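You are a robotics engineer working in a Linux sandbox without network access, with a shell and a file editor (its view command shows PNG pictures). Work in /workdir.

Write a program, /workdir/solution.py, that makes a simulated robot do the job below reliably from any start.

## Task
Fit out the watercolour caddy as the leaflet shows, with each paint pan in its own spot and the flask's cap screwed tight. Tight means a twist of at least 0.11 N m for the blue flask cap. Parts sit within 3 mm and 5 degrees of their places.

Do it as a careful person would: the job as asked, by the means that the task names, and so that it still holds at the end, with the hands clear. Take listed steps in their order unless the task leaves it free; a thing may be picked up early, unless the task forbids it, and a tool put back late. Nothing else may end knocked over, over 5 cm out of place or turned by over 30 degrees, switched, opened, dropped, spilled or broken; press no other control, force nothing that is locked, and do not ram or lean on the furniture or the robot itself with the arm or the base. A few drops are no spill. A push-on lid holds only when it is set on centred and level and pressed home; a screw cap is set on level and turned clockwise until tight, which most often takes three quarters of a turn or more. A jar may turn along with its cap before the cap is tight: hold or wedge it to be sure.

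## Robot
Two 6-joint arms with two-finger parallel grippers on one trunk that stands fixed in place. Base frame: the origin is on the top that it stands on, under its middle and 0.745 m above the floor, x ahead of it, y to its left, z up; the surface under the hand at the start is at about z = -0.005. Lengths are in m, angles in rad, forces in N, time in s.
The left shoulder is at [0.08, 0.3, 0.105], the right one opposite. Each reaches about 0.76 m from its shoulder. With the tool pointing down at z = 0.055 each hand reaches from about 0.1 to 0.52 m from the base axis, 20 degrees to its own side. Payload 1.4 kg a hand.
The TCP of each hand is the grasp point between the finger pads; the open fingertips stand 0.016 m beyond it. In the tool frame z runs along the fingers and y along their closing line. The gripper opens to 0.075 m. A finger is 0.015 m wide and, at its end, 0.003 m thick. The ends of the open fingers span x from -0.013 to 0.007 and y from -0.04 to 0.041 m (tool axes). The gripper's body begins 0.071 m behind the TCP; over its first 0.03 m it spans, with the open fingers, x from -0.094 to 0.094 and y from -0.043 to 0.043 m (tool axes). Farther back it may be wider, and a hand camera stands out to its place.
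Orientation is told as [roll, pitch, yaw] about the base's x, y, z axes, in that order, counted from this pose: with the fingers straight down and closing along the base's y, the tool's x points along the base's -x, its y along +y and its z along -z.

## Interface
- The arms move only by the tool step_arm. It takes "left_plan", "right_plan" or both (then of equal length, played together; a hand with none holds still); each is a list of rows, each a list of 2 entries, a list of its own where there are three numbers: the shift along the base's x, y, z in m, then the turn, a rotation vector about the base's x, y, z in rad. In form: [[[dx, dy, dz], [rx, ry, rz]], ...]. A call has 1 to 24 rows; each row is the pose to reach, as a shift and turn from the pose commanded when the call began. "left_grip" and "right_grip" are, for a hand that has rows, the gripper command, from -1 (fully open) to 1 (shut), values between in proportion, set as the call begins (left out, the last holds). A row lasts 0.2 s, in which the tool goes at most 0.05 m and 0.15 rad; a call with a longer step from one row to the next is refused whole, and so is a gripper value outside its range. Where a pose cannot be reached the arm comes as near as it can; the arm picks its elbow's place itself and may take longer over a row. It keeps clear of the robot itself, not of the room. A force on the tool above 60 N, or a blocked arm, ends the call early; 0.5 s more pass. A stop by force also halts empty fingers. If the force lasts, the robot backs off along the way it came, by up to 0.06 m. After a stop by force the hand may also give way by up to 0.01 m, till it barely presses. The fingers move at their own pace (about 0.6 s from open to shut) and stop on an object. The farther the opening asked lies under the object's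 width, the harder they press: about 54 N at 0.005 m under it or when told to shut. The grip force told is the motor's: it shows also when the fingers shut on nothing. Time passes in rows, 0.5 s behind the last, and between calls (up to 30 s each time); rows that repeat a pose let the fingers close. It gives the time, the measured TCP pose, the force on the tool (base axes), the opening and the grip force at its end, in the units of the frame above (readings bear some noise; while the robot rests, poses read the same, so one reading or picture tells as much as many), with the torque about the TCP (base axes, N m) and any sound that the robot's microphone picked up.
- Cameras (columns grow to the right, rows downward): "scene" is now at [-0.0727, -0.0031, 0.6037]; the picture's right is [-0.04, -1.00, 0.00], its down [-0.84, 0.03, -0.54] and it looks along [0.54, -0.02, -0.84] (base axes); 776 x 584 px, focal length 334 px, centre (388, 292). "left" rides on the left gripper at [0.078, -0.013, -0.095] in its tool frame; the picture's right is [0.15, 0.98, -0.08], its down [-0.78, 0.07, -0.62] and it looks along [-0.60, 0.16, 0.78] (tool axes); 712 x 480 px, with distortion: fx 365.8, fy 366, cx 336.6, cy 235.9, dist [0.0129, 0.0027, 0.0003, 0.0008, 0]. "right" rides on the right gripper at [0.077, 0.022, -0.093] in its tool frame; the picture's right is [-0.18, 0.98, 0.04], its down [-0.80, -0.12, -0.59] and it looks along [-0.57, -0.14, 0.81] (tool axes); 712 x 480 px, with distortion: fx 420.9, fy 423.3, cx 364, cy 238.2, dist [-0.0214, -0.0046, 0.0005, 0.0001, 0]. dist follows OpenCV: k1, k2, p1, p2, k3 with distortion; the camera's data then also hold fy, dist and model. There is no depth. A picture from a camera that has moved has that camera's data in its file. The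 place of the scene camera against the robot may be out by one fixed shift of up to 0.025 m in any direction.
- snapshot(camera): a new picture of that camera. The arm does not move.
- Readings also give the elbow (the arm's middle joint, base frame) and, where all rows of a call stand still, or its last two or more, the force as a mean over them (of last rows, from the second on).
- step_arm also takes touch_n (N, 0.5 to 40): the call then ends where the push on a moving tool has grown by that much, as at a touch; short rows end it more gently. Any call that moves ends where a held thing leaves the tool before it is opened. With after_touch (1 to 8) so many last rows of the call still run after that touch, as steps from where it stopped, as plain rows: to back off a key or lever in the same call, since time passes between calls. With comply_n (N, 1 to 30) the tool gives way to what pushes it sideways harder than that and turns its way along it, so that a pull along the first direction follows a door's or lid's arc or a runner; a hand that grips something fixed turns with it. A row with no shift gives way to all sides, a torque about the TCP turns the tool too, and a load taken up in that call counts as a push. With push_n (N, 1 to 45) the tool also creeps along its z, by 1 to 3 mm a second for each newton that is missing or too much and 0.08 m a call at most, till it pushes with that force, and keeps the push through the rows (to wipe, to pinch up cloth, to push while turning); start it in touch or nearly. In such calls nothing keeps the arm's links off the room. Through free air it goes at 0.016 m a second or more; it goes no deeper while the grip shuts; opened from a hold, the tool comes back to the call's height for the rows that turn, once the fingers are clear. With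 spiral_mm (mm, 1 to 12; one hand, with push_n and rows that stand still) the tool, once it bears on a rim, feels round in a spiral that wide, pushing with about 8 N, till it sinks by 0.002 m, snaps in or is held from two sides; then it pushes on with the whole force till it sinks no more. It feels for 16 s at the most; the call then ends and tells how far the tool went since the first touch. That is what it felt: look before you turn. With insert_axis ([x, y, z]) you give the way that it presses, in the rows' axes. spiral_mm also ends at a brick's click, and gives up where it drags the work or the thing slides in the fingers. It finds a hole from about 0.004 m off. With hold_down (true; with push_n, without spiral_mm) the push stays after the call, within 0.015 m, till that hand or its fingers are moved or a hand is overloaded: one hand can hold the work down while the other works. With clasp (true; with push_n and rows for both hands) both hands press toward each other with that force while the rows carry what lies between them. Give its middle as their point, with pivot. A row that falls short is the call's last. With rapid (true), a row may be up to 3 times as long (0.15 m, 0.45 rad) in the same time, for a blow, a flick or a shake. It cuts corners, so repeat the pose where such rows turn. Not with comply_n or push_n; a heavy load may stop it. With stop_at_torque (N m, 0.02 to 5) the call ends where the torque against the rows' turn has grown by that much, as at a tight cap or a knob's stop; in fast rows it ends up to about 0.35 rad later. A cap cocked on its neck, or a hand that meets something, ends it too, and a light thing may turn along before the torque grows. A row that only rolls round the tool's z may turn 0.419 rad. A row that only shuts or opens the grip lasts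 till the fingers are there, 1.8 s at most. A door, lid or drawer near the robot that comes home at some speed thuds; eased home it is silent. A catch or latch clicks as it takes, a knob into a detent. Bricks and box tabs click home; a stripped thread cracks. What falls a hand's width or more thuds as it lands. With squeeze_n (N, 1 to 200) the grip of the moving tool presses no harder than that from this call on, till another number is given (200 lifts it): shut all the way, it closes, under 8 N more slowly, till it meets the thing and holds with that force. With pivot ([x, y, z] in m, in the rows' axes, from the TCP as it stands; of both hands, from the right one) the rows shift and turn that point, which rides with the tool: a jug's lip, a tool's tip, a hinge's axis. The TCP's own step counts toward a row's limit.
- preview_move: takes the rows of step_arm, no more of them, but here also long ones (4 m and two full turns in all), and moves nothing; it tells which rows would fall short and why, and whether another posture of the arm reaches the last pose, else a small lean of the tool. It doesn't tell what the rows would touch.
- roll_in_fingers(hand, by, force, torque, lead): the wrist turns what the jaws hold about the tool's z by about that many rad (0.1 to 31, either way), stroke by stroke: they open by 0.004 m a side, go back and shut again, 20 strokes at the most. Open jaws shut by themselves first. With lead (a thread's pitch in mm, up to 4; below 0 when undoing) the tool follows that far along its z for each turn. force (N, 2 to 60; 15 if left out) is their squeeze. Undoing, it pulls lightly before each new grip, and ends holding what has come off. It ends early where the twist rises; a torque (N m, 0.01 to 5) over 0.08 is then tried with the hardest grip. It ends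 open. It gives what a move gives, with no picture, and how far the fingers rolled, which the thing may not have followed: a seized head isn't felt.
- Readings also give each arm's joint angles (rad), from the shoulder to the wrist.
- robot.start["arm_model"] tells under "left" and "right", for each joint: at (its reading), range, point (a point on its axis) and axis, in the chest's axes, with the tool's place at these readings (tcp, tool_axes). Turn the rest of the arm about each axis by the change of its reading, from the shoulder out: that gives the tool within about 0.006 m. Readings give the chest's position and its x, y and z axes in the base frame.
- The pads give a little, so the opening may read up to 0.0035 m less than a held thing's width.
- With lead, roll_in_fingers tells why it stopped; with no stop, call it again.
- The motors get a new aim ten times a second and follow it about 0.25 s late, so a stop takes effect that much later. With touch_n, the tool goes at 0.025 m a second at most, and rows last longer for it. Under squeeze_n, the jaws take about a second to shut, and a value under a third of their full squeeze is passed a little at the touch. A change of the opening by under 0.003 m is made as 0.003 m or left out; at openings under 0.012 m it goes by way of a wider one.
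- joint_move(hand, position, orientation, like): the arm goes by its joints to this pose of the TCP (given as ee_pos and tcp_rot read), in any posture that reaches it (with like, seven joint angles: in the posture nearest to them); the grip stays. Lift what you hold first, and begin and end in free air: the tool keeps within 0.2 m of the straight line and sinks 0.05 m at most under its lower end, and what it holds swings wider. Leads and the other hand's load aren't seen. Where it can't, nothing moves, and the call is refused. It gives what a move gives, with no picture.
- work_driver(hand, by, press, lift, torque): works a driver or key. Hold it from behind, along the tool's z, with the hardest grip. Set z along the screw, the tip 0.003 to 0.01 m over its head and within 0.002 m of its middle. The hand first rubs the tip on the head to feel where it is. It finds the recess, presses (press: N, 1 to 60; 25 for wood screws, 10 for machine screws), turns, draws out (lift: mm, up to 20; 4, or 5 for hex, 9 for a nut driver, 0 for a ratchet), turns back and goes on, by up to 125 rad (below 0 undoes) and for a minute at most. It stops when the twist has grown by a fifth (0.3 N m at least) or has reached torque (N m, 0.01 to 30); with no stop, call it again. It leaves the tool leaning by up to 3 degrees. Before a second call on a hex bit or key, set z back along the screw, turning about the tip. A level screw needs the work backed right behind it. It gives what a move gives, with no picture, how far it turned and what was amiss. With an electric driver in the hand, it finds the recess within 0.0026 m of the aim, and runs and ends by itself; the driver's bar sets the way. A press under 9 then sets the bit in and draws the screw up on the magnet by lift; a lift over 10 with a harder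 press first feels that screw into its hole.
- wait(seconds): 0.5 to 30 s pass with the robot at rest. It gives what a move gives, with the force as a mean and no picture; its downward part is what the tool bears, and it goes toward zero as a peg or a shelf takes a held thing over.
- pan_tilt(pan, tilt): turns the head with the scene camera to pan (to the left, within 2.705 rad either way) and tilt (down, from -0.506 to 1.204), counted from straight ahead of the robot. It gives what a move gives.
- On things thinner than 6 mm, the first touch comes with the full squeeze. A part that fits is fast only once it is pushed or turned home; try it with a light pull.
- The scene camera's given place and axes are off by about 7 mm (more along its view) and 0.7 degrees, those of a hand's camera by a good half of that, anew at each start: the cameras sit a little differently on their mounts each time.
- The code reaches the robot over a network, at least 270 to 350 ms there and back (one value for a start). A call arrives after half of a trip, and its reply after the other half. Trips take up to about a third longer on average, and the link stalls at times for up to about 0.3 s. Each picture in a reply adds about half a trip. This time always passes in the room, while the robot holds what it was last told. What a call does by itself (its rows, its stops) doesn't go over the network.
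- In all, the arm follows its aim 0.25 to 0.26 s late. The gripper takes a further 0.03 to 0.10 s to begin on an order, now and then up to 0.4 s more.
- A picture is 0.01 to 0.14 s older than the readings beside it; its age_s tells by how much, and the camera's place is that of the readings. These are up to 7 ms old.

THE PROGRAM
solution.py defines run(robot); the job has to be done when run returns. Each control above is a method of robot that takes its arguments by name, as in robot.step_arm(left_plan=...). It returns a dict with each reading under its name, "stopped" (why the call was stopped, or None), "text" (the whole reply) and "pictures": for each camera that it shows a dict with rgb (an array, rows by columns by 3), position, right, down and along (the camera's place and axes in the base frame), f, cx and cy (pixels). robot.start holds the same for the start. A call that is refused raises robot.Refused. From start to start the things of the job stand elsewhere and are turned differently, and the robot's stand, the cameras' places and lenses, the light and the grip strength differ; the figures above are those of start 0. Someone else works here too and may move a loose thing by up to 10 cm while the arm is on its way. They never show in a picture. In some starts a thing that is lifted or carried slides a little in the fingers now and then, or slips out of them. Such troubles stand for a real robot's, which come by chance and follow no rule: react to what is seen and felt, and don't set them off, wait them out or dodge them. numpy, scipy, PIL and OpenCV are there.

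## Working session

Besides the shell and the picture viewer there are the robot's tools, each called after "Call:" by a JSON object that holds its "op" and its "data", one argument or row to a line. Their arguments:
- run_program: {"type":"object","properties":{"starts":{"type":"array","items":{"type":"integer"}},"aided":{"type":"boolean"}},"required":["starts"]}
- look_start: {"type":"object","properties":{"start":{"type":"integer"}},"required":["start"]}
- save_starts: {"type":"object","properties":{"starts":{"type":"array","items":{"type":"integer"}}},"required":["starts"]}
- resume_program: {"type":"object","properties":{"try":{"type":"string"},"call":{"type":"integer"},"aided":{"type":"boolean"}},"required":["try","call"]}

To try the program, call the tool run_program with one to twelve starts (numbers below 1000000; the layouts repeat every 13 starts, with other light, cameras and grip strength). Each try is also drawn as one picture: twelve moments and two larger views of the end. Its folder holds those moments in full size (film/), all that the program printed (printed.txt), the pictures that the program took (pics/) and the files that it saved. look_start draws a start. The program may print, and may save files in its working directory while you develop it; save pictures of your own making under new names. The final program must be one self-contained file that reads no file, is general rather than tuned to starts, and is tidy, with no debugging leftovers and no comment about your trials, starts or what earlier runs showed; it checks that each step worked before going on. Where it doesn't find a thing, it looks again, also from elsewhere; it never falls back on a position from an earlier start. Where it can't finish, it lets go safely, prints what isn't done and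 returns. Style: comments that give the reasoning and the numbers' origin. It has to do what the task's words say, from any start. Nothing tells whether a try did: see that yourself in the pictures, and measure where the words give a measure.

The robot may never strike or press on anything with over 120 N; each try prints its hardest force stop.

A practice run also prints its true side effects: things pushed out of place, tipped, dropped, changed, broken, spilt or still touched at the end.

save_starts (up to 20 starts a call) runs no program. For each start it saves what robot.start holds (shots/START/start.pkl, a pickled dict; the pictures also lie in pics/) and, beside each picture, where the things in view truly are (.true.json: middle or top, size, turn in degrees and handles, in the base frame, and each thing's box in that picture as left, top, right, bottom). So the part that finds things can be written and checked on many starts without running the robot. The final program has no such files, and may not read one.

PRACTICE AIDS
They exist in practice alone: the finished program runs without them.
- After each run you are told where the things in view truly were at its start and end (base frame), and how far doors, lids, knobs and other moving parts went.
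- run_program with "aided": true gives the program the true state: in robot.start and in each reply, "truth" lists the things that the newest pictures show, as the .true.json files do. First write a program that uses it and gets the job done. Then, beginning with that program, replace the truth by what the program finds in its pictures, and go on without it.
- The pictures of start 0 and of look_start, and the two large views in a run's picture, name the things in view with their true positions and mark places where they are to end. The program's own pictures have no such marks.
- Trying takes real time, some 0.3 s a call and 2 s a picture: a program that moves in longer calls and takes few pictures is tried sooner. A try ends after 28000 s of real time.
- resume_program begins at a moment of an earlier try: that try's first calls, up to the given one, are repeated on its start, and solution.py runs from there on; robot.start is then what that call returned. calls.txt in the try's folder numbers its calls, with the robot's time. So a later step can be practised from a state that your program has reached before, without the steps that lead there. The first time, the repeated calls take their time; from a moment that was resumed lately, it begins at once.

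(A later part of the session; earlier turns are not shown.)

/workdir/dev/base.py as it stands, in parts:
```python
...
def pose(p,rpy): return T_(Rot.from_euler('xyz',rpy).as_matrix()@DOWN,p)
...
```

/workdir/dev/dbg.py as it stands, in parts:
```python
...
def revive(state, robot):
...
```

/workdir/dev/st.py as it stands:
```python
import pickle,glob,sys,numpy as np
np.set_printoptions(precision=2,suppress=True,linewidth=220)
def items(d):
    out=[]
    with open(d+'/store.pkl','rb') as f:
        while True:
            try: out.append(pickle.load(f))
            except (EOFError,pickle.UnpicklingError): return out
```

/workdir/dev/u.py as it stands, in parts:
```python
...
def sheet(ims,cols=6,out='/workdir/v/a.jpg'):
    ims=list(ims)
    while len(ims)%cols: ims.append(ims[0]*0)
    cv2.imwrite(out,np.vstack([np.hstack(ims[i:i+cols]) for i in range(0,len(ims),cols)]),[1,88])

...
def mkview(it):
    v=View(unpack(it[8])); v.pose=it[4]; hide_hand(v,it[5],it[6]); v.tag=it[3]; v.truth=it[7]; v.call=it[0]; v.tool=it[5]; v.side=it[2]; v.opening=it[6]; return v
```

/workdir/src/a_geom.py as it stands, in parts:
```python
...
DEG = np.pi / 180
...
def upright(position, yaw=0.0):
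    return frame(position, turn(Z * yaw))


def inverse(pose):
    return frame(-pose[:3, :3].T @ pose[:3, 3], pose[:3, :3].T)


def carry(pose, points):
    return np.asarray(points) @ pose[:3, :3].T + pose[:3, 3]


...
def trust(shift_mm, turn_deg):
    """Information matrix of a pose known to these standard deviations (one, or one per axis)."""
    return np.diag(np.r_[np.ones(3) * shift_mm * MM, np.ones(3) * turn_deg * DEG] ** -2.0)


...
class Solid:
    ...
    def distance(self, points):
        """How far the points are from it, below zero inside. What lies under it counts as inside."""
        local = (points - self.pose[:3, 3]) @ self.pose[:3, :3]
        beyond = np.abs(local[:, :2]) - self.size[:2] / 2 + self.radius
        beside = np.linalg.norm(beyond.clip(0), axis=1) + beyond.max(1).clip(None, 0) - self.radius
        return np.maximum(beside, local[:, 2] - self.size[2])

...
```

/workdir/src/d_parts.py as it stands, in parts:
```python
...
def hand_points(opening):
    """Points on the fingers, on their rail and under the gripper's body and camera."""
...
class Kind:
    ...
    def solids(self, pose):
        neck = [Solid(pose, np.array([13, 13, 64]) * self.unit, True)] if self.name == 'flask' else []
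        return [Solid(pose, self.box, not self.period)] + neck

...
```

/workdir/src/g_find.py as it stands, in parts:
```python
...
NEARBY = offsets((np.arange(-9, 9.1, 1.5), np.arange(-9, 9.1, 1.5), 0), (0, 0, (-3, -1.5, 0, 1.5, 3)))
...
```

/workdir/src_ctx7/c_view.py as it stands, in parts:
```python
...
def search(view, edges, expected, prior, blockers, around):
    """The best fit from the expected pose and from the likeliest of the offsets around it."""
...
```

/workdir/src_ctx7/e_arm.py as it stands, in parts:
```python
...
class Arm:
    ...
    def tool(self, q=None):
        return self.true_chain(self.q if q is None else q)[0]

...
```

View /workdir/v/a.jpg

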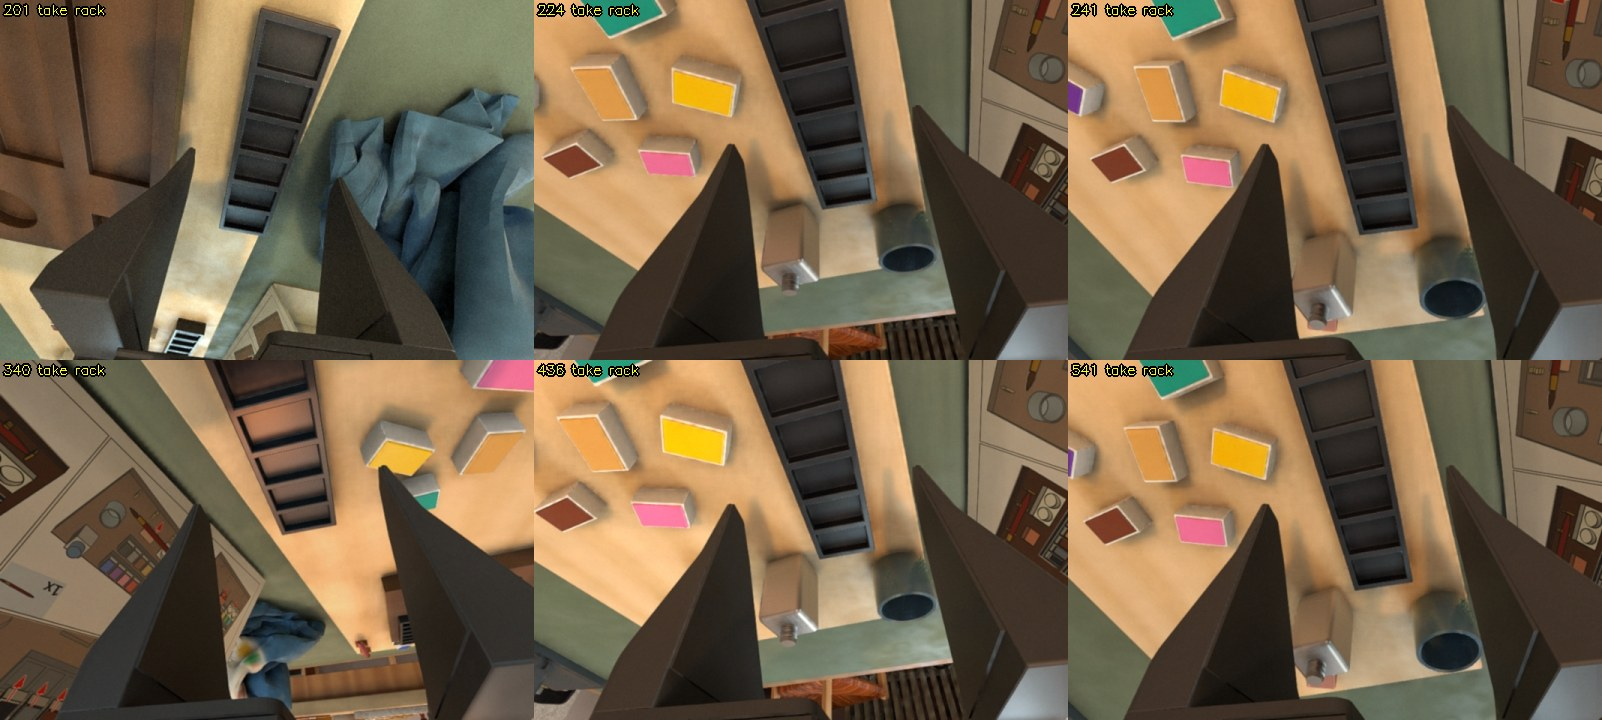

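```bash
cd /workdir/dev && awk -F'[][]' '$2>=541 && $2<=548' ../runs/031_start97/notes.txt | grep play | cut -c1-150; cat > t44.py <<'E'
from u import *
import re
KN={'rack':'rack','paint pan':'pan','eraser':'eraser','dish':'dish'}
for d in sys.argv[1:]:
    d='/workdir/runs/'+d; its=items(d); job=revive([it for it in its if it[1]=='check' and it[2]=='survey'][0][3],None); m=job.map
    out={'left':[],'right':[]}; W=None
    for it in its:
        if it[1]!='view' or not it[7]: continue
        if W is None:
            c=[t for t in job.truth0 or it[7] if 'caddy' in t['name']]
            if not c: continue
            c=c[0]; z0=c['foot_top_z'][0]; size=c['size'][0]/.28; W=m.board@inverse(upright((*c['centre'][:2],z0),np.radians(c['yaw']+90)))
        if not it[3].startswith('take'): continue
        v=mkview(it); zs=[]
        for t in it[7]:
            k=[b for a,b in KN.items() if a in t['name']]
            if not k or t['foot_top_z'][0]>z0+.002: continue
            k=m.kinds[k[0]]; P=W@upright((*t['centre'][:2],z0),np.radians(t['yaw']+90))
            if np.linalg.norm((P-v.tool)[:2,3])>.09: continue
            f=max((search(v,k.edges,Q,trust((8,8,8),(.7,.7,3)),(),NEARBY) for Q in (P,)),key=lambda f:f.quality)
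            if f.quality>.75 and f.seen>.65: zs.append(f.pose[2,3]*1e3)
        if zs: out[it[2]].append(np.mean(zs))
    print(d[-2:],int(d[-2:])%13,'size %.3f/%.3f'%(m.unit*1e3,size),'L',np.round(out['left'],0).astype(int),'R',np.round(out['right'],0).astype(int),'map z',np.round(np.percentile([t.pose[2,3]*1e3 for t in m.things if t.name!='brush'],[0,50,100]),1),flush=True)
E
python3 t44.py 031_start97 030_start84 029_start{74,78,79,80,81,82,83} 026_start{73,75,76,77} 025_start71 028_start72 | tr -s ' ' | head -40
```

```text
[542] play right 6 True [-1.2  2.7 -4.3  1.  -1.9 -2.4] [ 0.8  0.1  0.1  2.  -0.5  1.2] [-0.9 -0.8 -0.9] w 50.8
[543] play right 5 False [-0.5 -7.  -8.8  8.9 -0.5  3.4] [ 1.2  0.2  5.3  2.9 -5.3 -3.8] [-0.2 -0.3  1. ] w 50.8
[544] play right 5 False [ -1.1  -8.8 -13.2  15.   -1.    2.6] [ 1.2  0.1  7.1  3.3 -5.3 -3.6] [0.  0.1 5. ] w 50.5
[545] play right 5 False [ -2.4 -12.6 -16.5  18.1   0.    4.6] [ 2.2 -0.4  9.5  3.7 -8.9 -6.9] [ 0.5 -0.1  4.1] w 50.8
[546] play right 5 False [ -2.8 -16.5 -14.7  19.2   0.    2.6] [  1.8  -0.7  10.7   4.1 -10.3  -5.3] [1.  1.2 5.6] w 50.8
[547] play right 5 False [ -2.8 -18.4 -18.8  25.3   0.1   2.6] [  1.8  -0.7  12.5   4.  -10.3  -5.3] [ 1.1 -0.4  4.5] w 50.8
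[548] play right 6 False [ -0.8 -22.3 -21.9  27.3   0.2   4.6] [  2.1   0.3  15.    5.7 -14.5  -5.3] [ 1.4 -0.9  7.4] w 50.8
97 6 size 0.930/0.932 L [1] R [-4 -3 -3 -4] map z [-1.4 0. 3. ]
84 6 size 0.935/0.932 L [2 3 3 4 1 1 3 3 0 2 1 3 1 5 3] R [-3 0] map z [-1.4 -0. 3. ]
74 9 size 0.944/0.946 L [ 0 3 1 3 2 4 -1 1 -1 0 -2 3 -4 1 3] R [-3 -1 -2 -1 -1 1 0] map z [-1.9 -0.1 1.7]
78 0 size 1.028/1.032 L [ 1 4 4 -1 -2 2 5 0 -1 1 1 -3 1] R [-2 0 -1 -1 -1 1 -2] map z [-3. -0.3 0.7]
79 1 size 0.949/0.954 L [ 1 3 5 0 1 5 -1 -2 -1 3 2 5 4 0 4] R [-1 0 0 1 1 0 -1 2] map z [-1. -0.1 1.4]
80 2 size 1.029/1.025 L [ 0 3 4 -4 -1 0 -2 3 1 4 -1 -3 2 6 5] R [-1 1 0 1 2] map z [-1.9 -0.4 0.6]
81 3 size 0.998/0.996 L [ 1 2 1 3 -2 1 1 4 -2 0 -2 0 0 4] R [-3 -4 -2 3 1] map z [-3. -0.5 0.8]
82 4 size 0.932/0.932 L [ 2 4 -2 -2 0 4 3 0 2 4 4 4] R [-3 -2 -1 -2 -2 -1 3 1] map z [-1.6 -0.3 0.6]
83 5 size 1.013/1.014 L [-1 0 3 3 2 1 2 -1 0 2 -1 1 -1 2] R [0 1 0 0 0] map z [-1.8 0. 0.5]
73 8 size 0.936/0.939 L [ 1 4 -1 -1 3 -3 0 5 1 -5 -4 -4 3] R [-2 -4 -1 -2 -3 -2 -1 0] map z [-2.3 -0.4 0.6]
75 10 size 1.076/1.079 L [-1 3 0 -1 4 1 0 4 4 1 4 0 -1 5] R [-4 -2 -1 0 -1 0] map z [-2.3 -0.5 0.7]
76 11 size 0.959/0.961 L [ 1 4 -1 1 2 0 -1 -4 -1 3] R [-1 -2 -1 -1 -2 -1] map z [-1.5 -0.6 0.2]
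77 12 size 0.972/0.975 L [ 1 4 -1 3 -1 3 -3 -2 -2 0 4 -1 3 2 4] R [ 0 -1 -1 0 -1] map z [-1.4 -0.4 0.9]
71 6 size 0.938/0.932 L [ 1 3 2 3 1 1 3 0 -2 3 -2 0 5] R [-3] map z [-3.4 -0.6 3.8]
72 7 size 0.931/0.932 L [ 0 0 6 5 0 -1 -1 0 6 0 -3 5 3 1 -2] R [-1 -3 -1 1 2 -3 -4 0 0] map z [-2.2 -0.2 0.4]
```

```bash
cd /workdir/dev && cat > t45.py <<'E'
from u import *
d='/workdir/runs/031_start97'; its=items(d); last=None
for it in its:
    if it[1]=='view' and it[7]:
        c=[t for t in it[7] if 'water flask' in t['name']]
        if c and c[0]['centre']!=last: last=c[0]['centre']; print(it[0],it[3],last,c[0]['yaw'])
job=revive([it for it in its if it[1]=='check' and it[0]==548][0][3],None); m=job.map; arm=job.busy
P=carry(arm.tool(),hand_points(arm.opening)); H=hand_points(arm.opening)
W=m.board@inverse(upright((0.259,0.251,0),13*DEG))
for t in m.things:
    D=np.min([s.distance(P) for s in t.solids()],0)
    if D.min()<.02: print(t.name,D.min()*1e3,H[D.argmin()]*1e3,carry(inverse(W),t.pose[:3,3]))
D=m.leaflet.distance(P); print('leaflet',D.min()*1e3,H[D.argmin()]*1e3, 'cam',m.leaflet.distance((arm.tool()@arm.mount)[None,:3,3]))
E
python3 t45.py; grep -c . ../runs/031_start97/notes.txt; awk -F'[][]' '$2>=124 && $2<=199' ../runs/031_start97/notes.txt | grep guess | tail -12 | cut -c1-150
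```

```text
54 survey [0.431, -0.158, 0.032] 16.0
flask 10.744370181788632 [-66. -45. -55.] [ 0.43 -0.16 -0.  ]
rack 4.407017233400885 [  7.  -25.4  16. ] [ 0.46 -0.06 -0.  ]
yellow pan 17.060060043321936 [  7.   -30.91   1.  ] [ 0.41 -0.05 -0.  ]
leaflet 41.23699785674462 [-6.4 28.3 16. ] cam [0.11]
486
[124] guess cap 0.606 [0.744 0.572 0.501 0.429 0.424 0.34 ] free  [  18.7 -411.2   -0.1] -4
[124] guess pan 0.567 [0.581 0.561 0.559 0.539 0.521 0.511] free  [ 170.  -522.1    0.1] 103
[124] guess flask 0.563 [0.641 0.556 0.491 0.371 0.365 0.295] free  [ 130.2 -247.1   -0.1] 8
[124] guess flask 0.532 [0.551 0.529 0.517 0.479 0.452 0.322] free  [ 105.4 -287.7    0.5] 7
[124] guess flask 0.529 [0.652 0.476 0.46  0.384 0.328 0.309] free  [  95.7 -396.7   -0.9] 7
[124] guess pan 0.525 [0.589 0.503 0.481 0.406 0.396 0.043] free  [  13.3 -783.8   -0.3] 131
[124] guess pan 0.513 [0.528 0.527 0.483 0.458 0.457 0.455] free  [ 178.1 -513.8    0.3] 102
[124] guess flask 0.512 [0.547 0.543 0.447 0.293 0.182 0.181] free  [  68.  -552.1   -0.1] 13
[124] guess pan 0.512 [0.565 0.498 0.474 0.444 0.358 0.342] free  [  36.6 -328.7    0.4] -8
[124] guess flask 0.511 [0.706 0.425 0.401 0.346 0.31  0.284] free  [ 136.1 -223.2   -0.3] 13
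[124] guess flask 0.5 [0.587 0.495 0.418 0.401 0.237 0.223] free  [  57.3 -752.3   -0.4] 9
[199] guess brush 0.888 [0.897 0.891 0.878 0.821 0.758 0.427] free TAKEN [150.7 206.3   6.3] -167
```

```bash
cd /workdir/dev && cat >> t45.py <<'E'
for t in m.things:
    if t.name in('flask','cup'): print(t.name,(carry(inverse(arm.tool())@t.pose,[[0,0,64*m.unit],[0,0,t.kind.box[2]]])*1e3).round(1))
print((carry(inverse(arm.tool())@W,[[.431,-.158,64*m.unit],[.431,-.158,51*m.unit]])*1e3).round(1))
ims=[cv2.resize(cv2.imread(glob.glob(f'/workdir/shots/{s}/pics/*scene.png')[0])[y:y+130,x:x+130],None,fx=4,fy=4,interpolation=cv2.INTER_CUBIC) for s,x,y in ((6,570,235),(9,545,125),(3,550,105))]
ims=[np.clip(255*(im/255.)**.55,0,255).astype(np.uint8) for im in ims]; sheet(ims,3)
E
python3 t45.py | tail -6
```

```text
flask [[-84.5 -45.6 -50.9]
 [-87.6 -45.8 -39.2]]
cup [[-102.9   28.7  -56.2]
 [-108.9   28.2  -32.8]]
[[-81.5 -47.  -51.7]
 [-84.6 -47.2 -40. ]]
```

View /workdir/v/a.jpg

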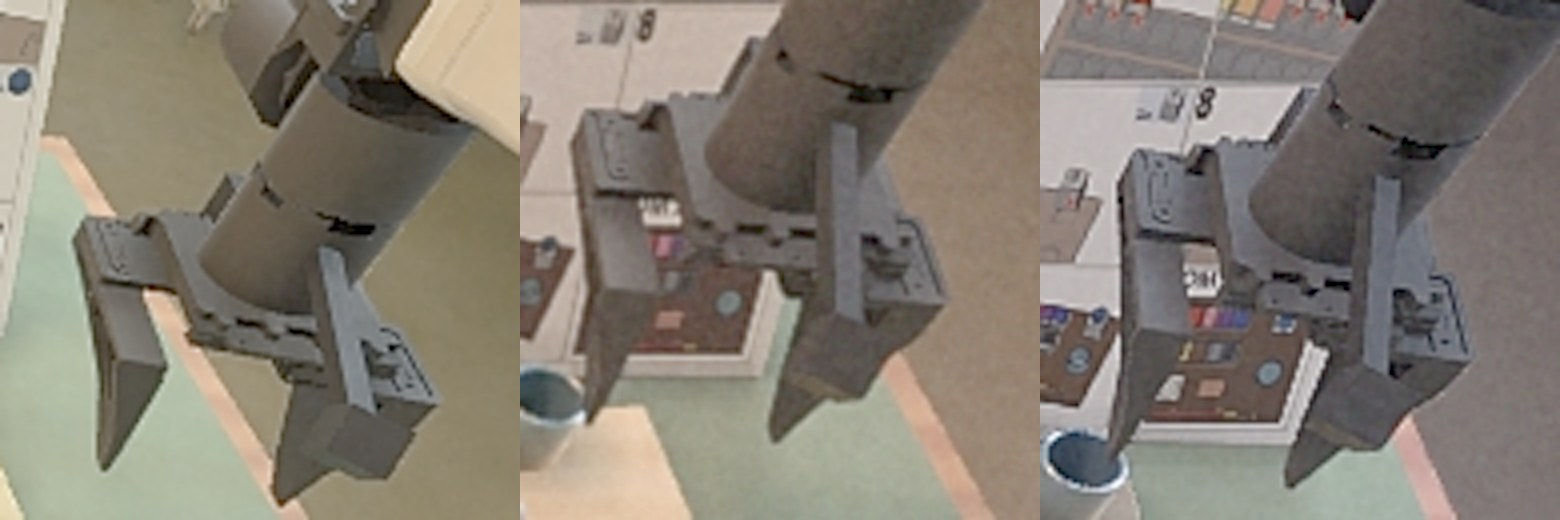

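```bash
cd /workdir; ls src dev | head -100; wc -l src/*; cat src/d_parts.py
```

```text
dev:
P.pkl
base.py
build.py
cad.pkl
col.pkl
colours.pkl
d_parts_G.py
dbg.py
e1.py
e2.py
ed.py
fake.py
fing.pkl
last.py
map_39.pkl
map_40.pkl
map_41.pkl
map_42.pkl
map_43.pkl
map_44.pkl
map_45.pkl
map_47.pkl
map_48.pkl
map_49.pkl
mont.py
obs.pkl
seated.py
seg.sh
st.py
stg.sh
sumr.py
t1.py
t10.py
t11.py
t12.py
t13.py
t14.py
t15.py
t16.py
t17.py
t18.py
t19.py
t2.py
t20.py
t21.py
t22.py
t23.py
t24.py
t25.py
t26.py
t27.py
t28.py
t29.py
t3.py
t30.py
t31.py
t32.py
t33.py
t34.py
t35.py
t36.py
t37.py
t38.py
t39.py
t4.py
t40.py
t41.py
t42.py
t43.py
t44.py
t45.py
t5.py
t6.py
t7.py
t8.py
t9.py
things.pkl
truth.pkl
u.py
viewposes.pkl
vis0.py
x1.py
x2.py
x3.py
x4.py
x5.py
x6.py

src:
a_geom.py
b_edges.py
c_view.py
d_parts.py
e_arm.py
f_calib.py
g_find.py
h_plan.py
i_job.py
  125 src/a_geom.py
   73 src/b_edges.py
  205 src/c_view.py
  148 src/d_parts.py
  221 src/e_arm.py
  125 src/f_calib.py
  257 src/g_find.py
  128 src/h_plan.py
  483 src/i_job.py
 1765 total
# ---------------------------------------------------------------- the hand (mm, tool axes)
# Measured on the fingers' outlines in the hand cameras' pictures; `out` is the distance outward
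# from a finger's inner face.

def finger_edges(opening):
    edges = []
    for side in (1, -1):
        at = lambda x, out, z: np.array([x, side * (opening / MM / 2 + out), z])
        inward = -side * Y
        edges += [edge(at(6.8, 3.2, 14), at(7.0, 7.1, -8.4), X, X, inward),
                  edge(at(7.0, 8.5, -13.4), at(7.1, 18.3, -37.1), X, X, inward),
                  edge(at(6.8, 1.0, 16), at(6.8, 1.9, 16), X, X, -Z, step=0.45),
                  edge(at(4.2, 0, 16), at(-3.8, 0, 16), inward, inward, -Z, step=2),
                  edge(at(-8.6, 0.1, 13.4), at(-49.7, 2.1, -35), inward, inward, -inward, step=5)]
    return scaled(np.vstack(edges), MM)


def finger_section(side, opening, z, count=2):
    """Points round a finger at height z of the tool."""
    heights = (-55, -40, -11, 16)
    xs = np.linspace(np.interp(z, heights, (-66, -54, -29.4, -6.4)), 7, count)
    outs = np.interp(z, heights, (2, 2, 1, 0)), np.interp(z, heights, (24, 19.5, 7.6, 2.9))
    return np.array([(x, side * (opening / MM / 2 + out), z) for x in xs for out in outs]) * MM


def hide_hand(view, tool, opening):
    for side in (1, -1):
        for heights in ((16, -11), (-11, -40, -55)):
            view.hide(view.project(carry(tool, np.vstack([finger_section(side, opening, z) for z in heights]))), 4)
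    rail = np.array([(x, y, z) for x in (-90, 22) for y in (-65, 65) for z in (-55, -80)]) * MM
    view.hide(view.project(carry(tool, rail)), 4)


@lru_cache(64)
def hand_points(opening):
    """Points on the fingers, on their rail and under the gripper's body and camera."""
    fingers = [finger_section(side, opening, z, 4 + (16 - z) // 7)
               for side in (1, -1) for z in range(16, -50, -5)]
    rail = grid(np.linspace(-66, 22, 7), np.linspace(-60, 60, 9), [-55])
    body = grid(np.linspace(-94, 100, 12), np.linspace(-43, 43, 6), [-71])
    return np.vstack(fingers + [rail * MM, body * MM])


# ---------------------------------------------------------------- the things (mm at size 1)
# Measured by fitting edges in pictures from many sides. At one start all things are larger or
# smaller by the same factor. A thing's origin is the middle of its foot. The caddy's x points away
# from the robot, its y to the left.

DECK = 20  # height of the caddy's top face
# Middle, size and depth of the caddy's pockets.
POCKETS = {'far rack': ((72.1, 44.9), (41.2, 161.3), 6), 'near rack': ((15.05, 44.9), (41.2, 161.3), 6),
           'dish': ((-45.95, 84.9), (41.3, 77.4), 6), 'eraser': ((-45.9, -5.2), (27.2, 41.0), 6),
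           'flask': ((66.0, -95.3), (35.0, 35.0), 12), 'cup': ((-18.0, -95.25), None, 10)}
POCKET_EDGES = {name: rim((*centre, DECK), size, 5) if size else ring((*centre, DECK), 22.57, 'hollow')
                for name, (centre, size, _) in POCKETS.items()}
DECK_EDGES = np.vstack([edge(a, b, Z, Z, step=6) for a, b, _ in sides((0, 0, DECK), (210, 280), 2)])
CADDY_EDGES = np.vstack([DECK_EDGES, *POCKET_EDGES.values()])
# Middle and box of the caddy's body, its two brass cradles and the brush's two end stops.
CADDY_SOLIDS = [((0, 0), (210, 280, DECK)), ((-91, 50), (20, 8, DECK + 13)), ((-91, -30), (20, 8, DECK + 13)),
                ((-91, 94), (20, 3, DECK + 14)), ((-91, -94), (20, 3, DECK + 14))]
CELL_PITCH, CELL_DEPTH = 26.04, 6.0
BRUSH_PROFILE = [(-90, 0.6), (-80, 4.2), (-70, 5.8), (-63, 5.2), (-40, 5.7), (66, 5.5), (90, 2.7)]

# What the leaflet shows: the pans of each rack from left to right, and the order of the steps.
PANS = {'far rack': ('yellow', 'orange', 'red', 'pink', 'purple', 'blue'),
        'near rack': ('teal', 'green', 'beige', 'brown', 'grey', 'black')}
STEPS = [*PANS, *(f'{colour} pan' for row in PANS.values() for colour in row),
         'flask', 'cap', 'eraser', 'dish', 'cup', 'brush']
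# Where each part's foot belongs in the caddy. All lie along its axes, the brush's hairs to the right.
SEATS = {name: np.array([*centre, DECK - depth]) for name, (centre, _, depth) in POCKETS.items()}
SEATS.update({f'{colour} pan': SEATS[rack] + (0, (2.5 - cell) * CELL_PITCH, 16 - CELL_DEPTH)
              for rack, row in PANS.items() for cell, colour in enumerate(row)})
SEATS.update(cap=SEATS['flask'] + 51.3 * Z, brush=np.array([-91, 0, DECK + 4.0]))


def part_edges(name):
    """A part's edge model, and the height of those of its edges that it is searched by."""
    if name == 'rack':
        cells = [rim((0, (cell - 2.5) * CELL_PITCH, 15.5), (33, 21.8), 4) for cell in range(6)]
        return np.vstack([block((39.6, 160), 15.5, 4)] + cells), 15.5
    if name == 'pan':
        # The paint stands 1 mm proud. Beside it, the shell's upper edge shows only on the outline.
        near = [edge(a, b, out, out, -out, step=2.7) for a, b, out in sides(14.5 * Z, (29.4, 18.4), 1)]
        far = [edge(a, b, Z, out, rounded=True, step=2.7) for a, b, out in sides(15.6 * Z, (29.1, 18.1), 1)]
        return np.vstack([block((31.8, 20.85), 14.5, 2.7, True)] + near + far), 15
    if name == 'eraser':
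        return block((24.3, 39), 17.4, 2.7), 17.4
    if name == 'dish':
        return np.vstack([block((40, 76), 17.4, 2.7)] + [ring((0, y, 17.3), 15.5, 'hollow') for y in (-18, 18)]), 17.4
    if name == 'cap':
        return np.vstack([ring(16.4 * Z, 12.6, 'top'), ring(NOWHERE, 12.9, 'foot'),
                          mantle([(2, 12.75), (14, 12.75)])]), 16.4
    if name == 'cup':
        # Its shiny wall mirrors the board and hardly shows against it, so it has few samples.
        return np.vstack([ring(37.7 * Z, 21.9, 'top', 40), ring(37.7 * Z, 18.8, 'hollow', 48),
                          ring(NOWHERE, 21, 'foot', 16), mantle([(8, 21.9), (35, 21.9)], step=4.5)]), 37.7
    if name == 'flask':
        # Its shoulder is rounded, so the near edges show farther inward than the far ones.
        corners = [mantle([(14, 2.5), (48, 2.5)], turn(Z * first) @ (14.1, 14.1, 0), first, np.pi / 2, 4)
                   for first in np.arange(4) * np.pi / 2]
        far = [edge(a, b, Z, out, rounded=True, step=2.2) for a, b, out in sides(50.1 * Z, (32.5, 32.5), 2.5)]
        near = [edge(a, b, out, out, -Z, step=2.2) for a, b, out in sides(50.1 * Z, (31, 31), 2.5)]
        foot = [edge(a, b, out, out, step=5) for a, b, out in sides(NOWHERE, (32, 32), 2.5)]
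        neck = [ring(63.9 * Z, 4.9, 'top', 20), mantle([(57, 5.95), (62, 5.95)], step=2)]
        return np.vstack(corners + far + near + foot + neck), 50.1
    bands = [ring(height * Z, radius, 'foot', 20) for height, radius in ((-63, 5.2), (-40, 5.7), (90, 2.7))]
    return moved(np.vstack([mantle(BRUSH_PROFILE)] + bands), frame(6 * Z, turn(-X * np.pi / 2))), 6


class Kind:
    """A sort of part, in metres at this start's size."""

    # Box, degrees after which it looks the same (0 if round), depth of its seat, and height of
    # the fingertips over its foot: they must stay above the seat's rim.
    TABLE = {'rack': ((40, 160, 16), 180, 6, 10), 'pan': ((32, 21, 15.5), 180, CELL_DEPTH, 10),
             'flask': ((34, 34, 51), 90, 12, 20), 'cap': ((26, 26, 17), 0, 12.6, 5.0),
             'eraser': ((26, 40, 18), 180, 6, 11), 'dish': ((40, 76, 18), 180, 6, 11),
             'cup': ((44, 44, 38), 0, 10, 16), 'brush': ((12, 180, 12), 360, 0, 0.5)}

    def __init__(self, name, unit):
        box, period, depth, tips = self.TABLE[name]
        self.name, self.unit, self.count = name, unit, sum(step.split()[-1] == name for step in STEPS)
        self.box, self.period, self.depth, self.tips = np.array(box) * unit, period * DEG, depth * unit, tips * unit
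        edges, level = part_edges(name)
        flat = (np.abs(edges[:, 2] - level) < 0.9) & (np.abs(edges[:, 5]) < 0.1)
        self.edges, self.outline, self.level = scaled(edges, unit), scaled(edges[flat], unit), level * unit
        self.seated_edges = self.edges if name in ('cap', 'brush') else self.edges[edges[:, 2] > depth + 1]
        # The brush has 2.5 mm of play to either end stop, and these stand 10 mm over its seat.
        self.play, self.fence = (2.5, 10) if name == 'brush' else (0, 0)
        # It is too thin for a picture to tell its height and slope, so these stay as expected.
        self.steady = trust((99, 99, 0.3), (0.3, 0.3, 99)) * (name == 'brush')
        # The flask's rounded, glinting edges match a seventh less well than other parts' and wander more.
        self.allowance, self.wander = (1.15, 1.5) if name == 'flask' else (1, 0.4 * self.play)
        # Shifts along its length after which it looks much the same.
        self.repeats = np.array([-2, -1, 1, 2]) * unit * {'rack': CELL_PITCH, 'brush': 12}[name] if box[1] > 100 else ()

    def solids(self, pose):
        neck = [Solid(pose, np.array([13, 13, 64]) * self.unit, True)] if self.name == 'flask' else []
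        return [Solid(pose, self.box, not self.period)] + neck

    def twins(self, pose):
        """All poses in which the part looks as it does in this one."""
        return [pose @ upright(NOWHERE, yaw) for yaw in np.arange(0, 6.28, self.period or 15 * DEG)]

    def sole(self):
        """Points spread over its foot."""
        points = grid(*(np.linspace(-side / 2, side / 2, int(side / 0.008) + 2) for side in self.box[:2]), [0])
        return points if self.period else points[np.linalg.norm(points, axis=1) < 0.55 * self.box[0]]
```

```bash
cd /workdir; cat src/g_find.py
```

```text
# ---------------------------------------------------------------- finding parts

# How well a calibrated arm knows the pose of a standing part: searched for, or seen before.
STANDING = trust((15, 15, 1), (0.7, 0.7, 20))
KNOWN = trust((4, 4, 2), (0.7, 0.7, 3))
NEARBY = offsets((np.arange(-9, 9.1, 1.5), np.arange(-9, 9.1, 1.5), 0), (0, 0, (-3, -1.5, 0, 1.5, 3)))
# Red, green and blue of each paint as a share of the pan's white shell, seen without glare.
PAINTS = {'yellow': (1.04, 0.95, 0.25), 'orange': (0.97, 0.58, 0.22), 'red': (0.91, 0.3, 0.26),
          'pink': (1.02, 0.69, 0.86), 'purple': (0.56, 0.36, 0.74), 'blue': (0.28, 0.4, 0.84),
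          'teal': (0.26, 0.75, 0.76), 'green': (0.4, 0.67, 0.33), 'beige': (0.97, 0.84, 0.59),
          'brown': (0.59, 0.39, 0.31), 'grey': (0.71, 0.72, 0.76), 'black': (0.33, 0.32, 0.32)}
# How a part's top differs from what is round it (the brush's handle from its ferrule), as weights
# on log red, green and blue; and about half of the least difference that was measured.
COLOUR_MARKS = {'rack': ((-1, -1, -1), 0.7), 'cup': ((-1, -1, -1), 0.6), 'cap': ((-1, 0, 1), 0.2),
                'eraser': ((1, -1, 0), 0.04), 'brush': ((1, -1, 0), 0.15)}
# The leaflet's foot is at least this far beyond the caddy's middle. It leans back by 30 degrees.
LEAFLET = 0.2
GAZE_RADIUS = 0.16


def gaze(camera):
    """The middle of what a hand camera shows of the board. The fingers fill its lower corners."""
    ray = camera[:3, :3] @ (0, -0.3, 1)
    return camera[:3, 3] - ray * camera[2, 3] / ray[2]


def candidates(view, kind, centre, half, count, yaws=None):
    """Rough poses at which a part's outline lies on picture edges, near `centre` and at its height."""
    cell = (2.5 if kind.box.max() > 0.1 else 1.5) * MM
    if yaws is None:
        # Between two yaws the ends move by about two cells.
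        yaws = np.arange(0, min(kind.period, np.pi) or 1e-3, 4 * cell / kind.box[:2].max())
    plan = Plan(view, centre, half + kind.box[:2].max() * 0.6, centre[2] + kind.level, cell)
    poses = [upright((x, y, centre[2]), yaw) for score, x, y, yaw in plan.match(kind.outline, yaws, count, 12 * MM, half)
             if score > 0.22]
    if kind.period > np.pi:
        poses = [pose @ upright(Y * shift * MM, yaw) for pose in poses for yaw in (0, np.pi) for shift in range(-12, 13, 6)]
    return poses


def colour_at(view, points):
    """Median log colour at those of the points that show."""
    pixels = view.project(points)
    pixels = pixels[view.shows(pixels)]
    return np.log(np.median(view.colours(pixels), 0) + 10) if len(pixels) else np.full(3, np.nan)


def colour_fits(view, kind, pose):
    if kind.name not in COLOUR_MARKS:
        return True
    own = kind.sole() * 0.8 + Z * kind.level
    other = ring(NOWHERE, 1, 'foot')[:, :3] * (0.7 * kind.box + 12 * MM)
    if kind.name == 'brush':
        own, other = (grid([0], np.linspace(*span, 9), [6]) * kind.unit for span in ((-33, 20), (-58, -43)))
    weights, least = COLOUR_MARKS[kind.name]
    return (colour_at(view, carry(pose, own)) - colour_at(view, carry(pose, other))) @ weights > least


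def paint_costs(colour):
    """How badly each paint explains a colour, given as a share of the shell's: -2 log likelihood.

    Brightness varies by 7 % and each channel by 0.03. Glare adds light of a less certain colour.
    """
    gain, glare = grid(np.linspace(0.75, 1.25, 21), np.linspace(0, 0.9, 19)).T[:, :, None, None]
    paints, spread = np.array(list(PAINTS.values())), 0.03 + 0.1 * glare
    miss = colour - gain * np.sqrt(paints ** 2 + glare ** 2 * (1 - paints ** 2))
    costs = (((miss / spread) ** 2 + 2 * np.log(spread)).sum(2) + ((gain[..., 0] - 1) / 0.07) ** 2).min(0)
    return (costs - costs.min()).clip(0, 40)  # one odd picture must not outweigh all others


def merit(view, kind, fit):
    """How sure one picture makes it that the part is at the fitted pose, from 0 to 1."""
    return fit.quality * kind.allowance * min(1, 0.3 + fit.seen) * (1 if colour_fits(view, kind, fit.pose) else 0.7)


def same_place(kind, a, b, shift, angle):
    turned = abs(wrapped(yaw_of(a) - yaw_of(b), kind.period)) if kind.period else 0
    return np.linalg.norm(a[:2, 3] - b[:2, 3]) < shift and turned < angle


class Thing:
    """A part, by what is known of it."""

    def __init__(self, kind, pose):
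        self.kind, self.pose, self.name, self.seated = kind, pose, kind.name, False
        self.colours, self.doubtful = [], False  # a pan's paint_costs in each view, and whether they belie its name
        self.caught = False  # whether it was left in its seat but did not sink home

    def solids(self):
        return self.kind.solids(self.pose)

    def unseat(self):
        """Note that it is caught half way in and has to be taken up again. A screwed cap must not be pulled."""
        if self.name != 'cap':
            self.seated, self.caught, self.pose = False, True, nudged(self.pose, Z * self.kind.depth / 2)

    def sample_colour(self, view, fit):
        if self.kind.name == 'pan' and fit.quality > 0.6 and fit.seen > 0.7:
            paint = colour_at(view, carry(fit.pose, self.kind.sole() * 0.65 + Z * self.kind.level))
            shell = view.project(carry(fit.pose, rim(14.7 * Z, (30.9, 19.9), 1.5)[:, :3] * self.kind.unit))
            self.colours.append(paint_costs(np.exp(paint) / (np.percentile(view.colours(shell), 80, axis=0) + 10)))


class Workplace:
    """The map: where the caddy and the parts are."""

    def __init__(self, caddy, size):
        self.caddy = self.board = caddy
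        self.unit = size * MM
        self.kinds = {name: Kind(name, self.unit) for name in Kind.TABLE}
        self.things, self.area, self.leaflet = [], None, None
        self.eyes = []  # where the camera has searched from
        self.caddy_lost, self.lost_kind, self.bumps = False, None, []  # bumps: solids that were felt but not seen
        self.failures = []  # the arms and grips with which the present step went wrong

    def seat(self, name):
        return self.caddy @ frame(SEATS[name] * self.unit)

    def caddy_solids(self):
        return [Solid(self.caddy @ frame(np.r_[centre, 0] * self.unit), np.array(size) * self.unit)
                for centre, size in CADDY_SOLIDS]

    def part_solids(self, *without):
        return [solid for thing in self.things if thing not in without for solid in thing.solids()]

    def solids_near(self, pose, reach, *without):
        return [solid for solid in [self.leaflet] + self.caddy_solids() + self.part_solids(*without)
                if solid.distance(pose[None, :3, 3])[0] < reach]

    def spots(self):
        """Points all over the board beside and behind the caddy."""
        spots = carry(self.board, grid(np.arange(-0.09, 0.18, 0.05), np.arange(-0.8, 0.8, 0.05), [0]))
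        return spots[(np.abs(spots[:, 1]) < 0.51) & (self.caddy_solids()[0].distance(spots) > 0.01)]

    def outline_area(self):
        """Note the part of the board that things stand on, and the leaflet behind it on the right."""
        corners = carry(self.caddy, grid((-105, 105), (-140, 140), [0]) * self.unit)
        points = np.vstack([corners] + [carry(thing.pose, thing.kind.sole()) for thing in self.things])
        self.area = cv2.convexHull(points[:, :2].astype(np.float32))
        foot = max(LEAFLET, carry(inverse(self.board), points)[:, 0].max() + 10 * MM)
        self.leaflet = Solid(self.board @ frame((foot, -0.4, 0), turn(-Y * 60 * DEG)), np.array([0.6, 0.52, 0]))

    def missing(self):
        return [kind for kind in self.kinds.values() if sum(thing.kind is kind for thing in self.things) < kind.count]

    def has_room(self, kind, pose):
        """Whether a part could stand there: on something, beside what is known and in front of the leaflet."""
        core = carry(pose, kind.sole() * 0.8 + Z * 5 * MM)
        room = clearance(core, self.caddy_solids() + self.part_solids())
        return room > -2 * MM and min(room, pose[2, 3]) < 12 * MM and (inverse(self.board) @ pose)[0, 3] < LEAFLET + 0.01

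    def guesses(self, view):
        """(merit, kind, pose) of whatever looks like one of the missing parts in a view."""
        for kind in self.missing():
            # The brush lies on a rest. A part that got lost may also be on the deck or on a rack.
            for level in {6.5 * (kind.name == 'brush'), *(0, DECK, DECK + 10) * (kind is self.lost_kind)}:
                poses = candidates(view, kind, gaze(view.pose) + Z * level * self.unit, GAZE_RADIUS, 20)
                for pose in [pose for pose in poses if self.has_room(kind, pose)][:{'pan': 9, 'brush': 20}.get(kind.name, 3)]:
                    fit = Fit(view, kind.edges, pose, STANDING + kind.steady)
                    yield merit(view, kind, fit), kind, fit.pose

    def identify(self, views, least):
        """Enter those guesses in the map that take up free room and have that mean merit in three views."""
        guesses, tried = [guess for view in views for guess in self.guesses(view)], []
        for worth, kind, pose in sorted(guesses, key=lambda guess: -guess[0]):
            if worth < 0.5 or any(thing.kind is kind and same_place(kind, thing.pose, pose, 5 * MM, 8 * DEG)
                                  for _, thing in tried):
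                continue
            thing, merits = Thing(kind, pose), [0.4, 0.4]
            for view in views:
                if view.shows(view.project(carry(pose, kind.outline[:, :3]))).mean() > 0.4:
                    fit = Fit(view, kind.edges, pose, KNOWN, reaches=(8, 5, 3, 2))
                    merits.append(merit(view, kind, fit))
                    thing.sample_colour(view, fit)
            thing.merits = np.sort(merits[2:])[::-1]  #dbg
            tried.append((np.sort(merits)[-3:].mean(), thing))
        for worth, thing in sorted(tried, key=lambda entry: -entry[0]):
            free = self.has_room(thing.kind, thing.pose)
            if worth > 0.5 and free: note('guess', thing.name, worth, thing.merits[:6], 'free' * bool(free), 'TAKEN' * bool(free and worth > least and thing.kind in self.missing()), (carry(inverse(self.board), thing.pose[:3, 3]) * 1e3).round(1), round(yaw_of(thing.pose) / DEG))  #dbg
            if free and worth > least and thing.kind in self.missing():
                self.things.append(thing)
        self.name_pans()

    def name_pans(self):
        """Share out the colours that are not yet seated among the loose pans."""
        pans = [thing for thing in self.things if thing.colours and not thing.seated]
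        seated = [thing.name for thing in self.things if thing.seated]
        free = [index for index, colour in enumerate(PAINTS) if f'{colour} pan' not in seated]
        costs = np.array([np.mean(pan.colours, 0)[free] for pan in pans]).reshape(len(pans), len(free))
        for row, column in zip(*linear_sum_assignment(costs)):
            pans[row].name = f'{list(PAINTS)[free[column]]} pan'
            # The right paint's cost stays within 1 of the least; the next paint's is mostly over 10.
            pans[row].doubtful = costs[row, column] - costs[row].min() > 6
            pans[row].cost = costs[row, column], np.sort(np.r_[costs[row], 99])[:2]  #dbg

    def locate(self, view, thing, edges, expected, prior):
        """The best fit of a part near an expected pose, or whole repeats beside it."""
        blockers = self.part_solids(thing)
        fit = search(view, edges, expected, prior, blockers, NEARBY)
        rivals = [Fit(view, edges, fit.pose @ frame(shift * Y), prior, blockers) for shift in thing.kind.repeats]
        # On a true edge 0.8 of the samples match and on bare board none, so each counts from 0.4.
        return max([fit] + rivals, key=lambda each: each.count * (each.quality - 0.4 + 0.03 * (each is fit)))

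    def track(self, view, thing):
        """Correct a loose part's pose from a close view. Returns whether it was found."""
        # A small part's height comes out 2 mm wrong in a picture, the board's only 1 mm by the arm.
        fit = self.locate(view, thing, thing.kind.edges, thing.pose, trust((4, 4, 0.6), (0.7, 0.7, 3)) + thing.kind.steady)
        note('track', thing.name, fit.quality, fit.seen, (difference(thing.pose, fit.pose) * 1e3).round(1), 'z %.1f' % (fit.pose[2, 3] * 1e3))  #dbg
        found = fit.quality * thing.kind.allowance > 0.5 and fit.seen > 0.3
        if found:
            thing.pose = upright(fit.pose[:3, 3], yaw_of(fit.pose))
            thing.sample_colour(view, fit)
        return found

    def track_caddy(self, view, doubted=None):
        """The caddy's pose as this view shows it, by its own edges and those of the parts surely in it."""
        seated = [thing for thing in self.things if thing.seated]
        empty = [edges for name, edges in POCKET_EDGES.items() if all(thing.name != name for thing in seated)]
        models = [(None, scaled(np.vstack([DECK_EDGES] + empty), self.unit))]
        models += [(thing, moved(thing.kind.seated_edges, inverse(self.caddy) @ thing.pose))
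                   for thing in seated if thing is not doubted]
        edges = np.vstack([model[Trace(view, model, self.caddy, self.part_solids(owner)).index] for owner, model in models])
        fit = search(view, edges, self.caddy, trust((5, 5, 2.5), (0.8, 0.8, 3)), (), NEARBY)
        note('caddy', fit.quality, fit.count, (difference(self.caddy, fit.pose) * 1e3).round(1))  #dbg
        if fit.quality < 0.45 or fit.count < 30:
            self.caddy_lost = True
            raise Trouble('the caddy is not where it was')
        self.move_caddy(upright(fit.pose[:3, 3] * (1, 1, 0), yaw_of(fit.pose)))
        return fit.pose

    def sits(self, view, caddy, thing):
        """1 if a view with the caddy at that pose shows the part in its seat, -1 if not, 0 if it cannot tell.

        A part that is caught on its pocket's rim shows at least 2.8 mm off.
        """
        seat = caddy @ frame(SEATS[thing.name] * self.unit)
        fit = self.locate(view, thing, thing.kind.seated_edges, seat, trust((4, 4, 1), (1, 1, 3)))
        if fit.seen < 0.3:
            return 0
        points = fit.trace.points
        off = np.percentile(np.linalg.norm(carry(fit.pose, points) - carry(seat, points), axis=1), 80)
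        note('SEATED', thing.name, fit.quality, fit.seen, 'off', off * 1e3, (untwist(inverse(seat) @ fit.pose) * 1e3).round(1), true_offset(JOB[0], thing.name))  #dbg
        return 1 if fit.quality > 0.4 and off < (2.5 + thing.kind.wander) * MM else -1

    def judge(self, view, things):
        """A view's vote on each of these seated parts. It has none if it shows too little of the caddy."""
        try:
            caddy = self.track_caddy(view, things[0])
        except Trouble:
            return np.zeros(len(things))
        return np.array([self.sits(view, caddy, thing) for thing in things])

    def move_caddy(self, pose):
        for thing in self.things:
            if thing.seated:
                thing.pose = pose @ inverse(self.caddy) @ thing.pose
        self.caddy, self.caddy_lost = pose, False
```

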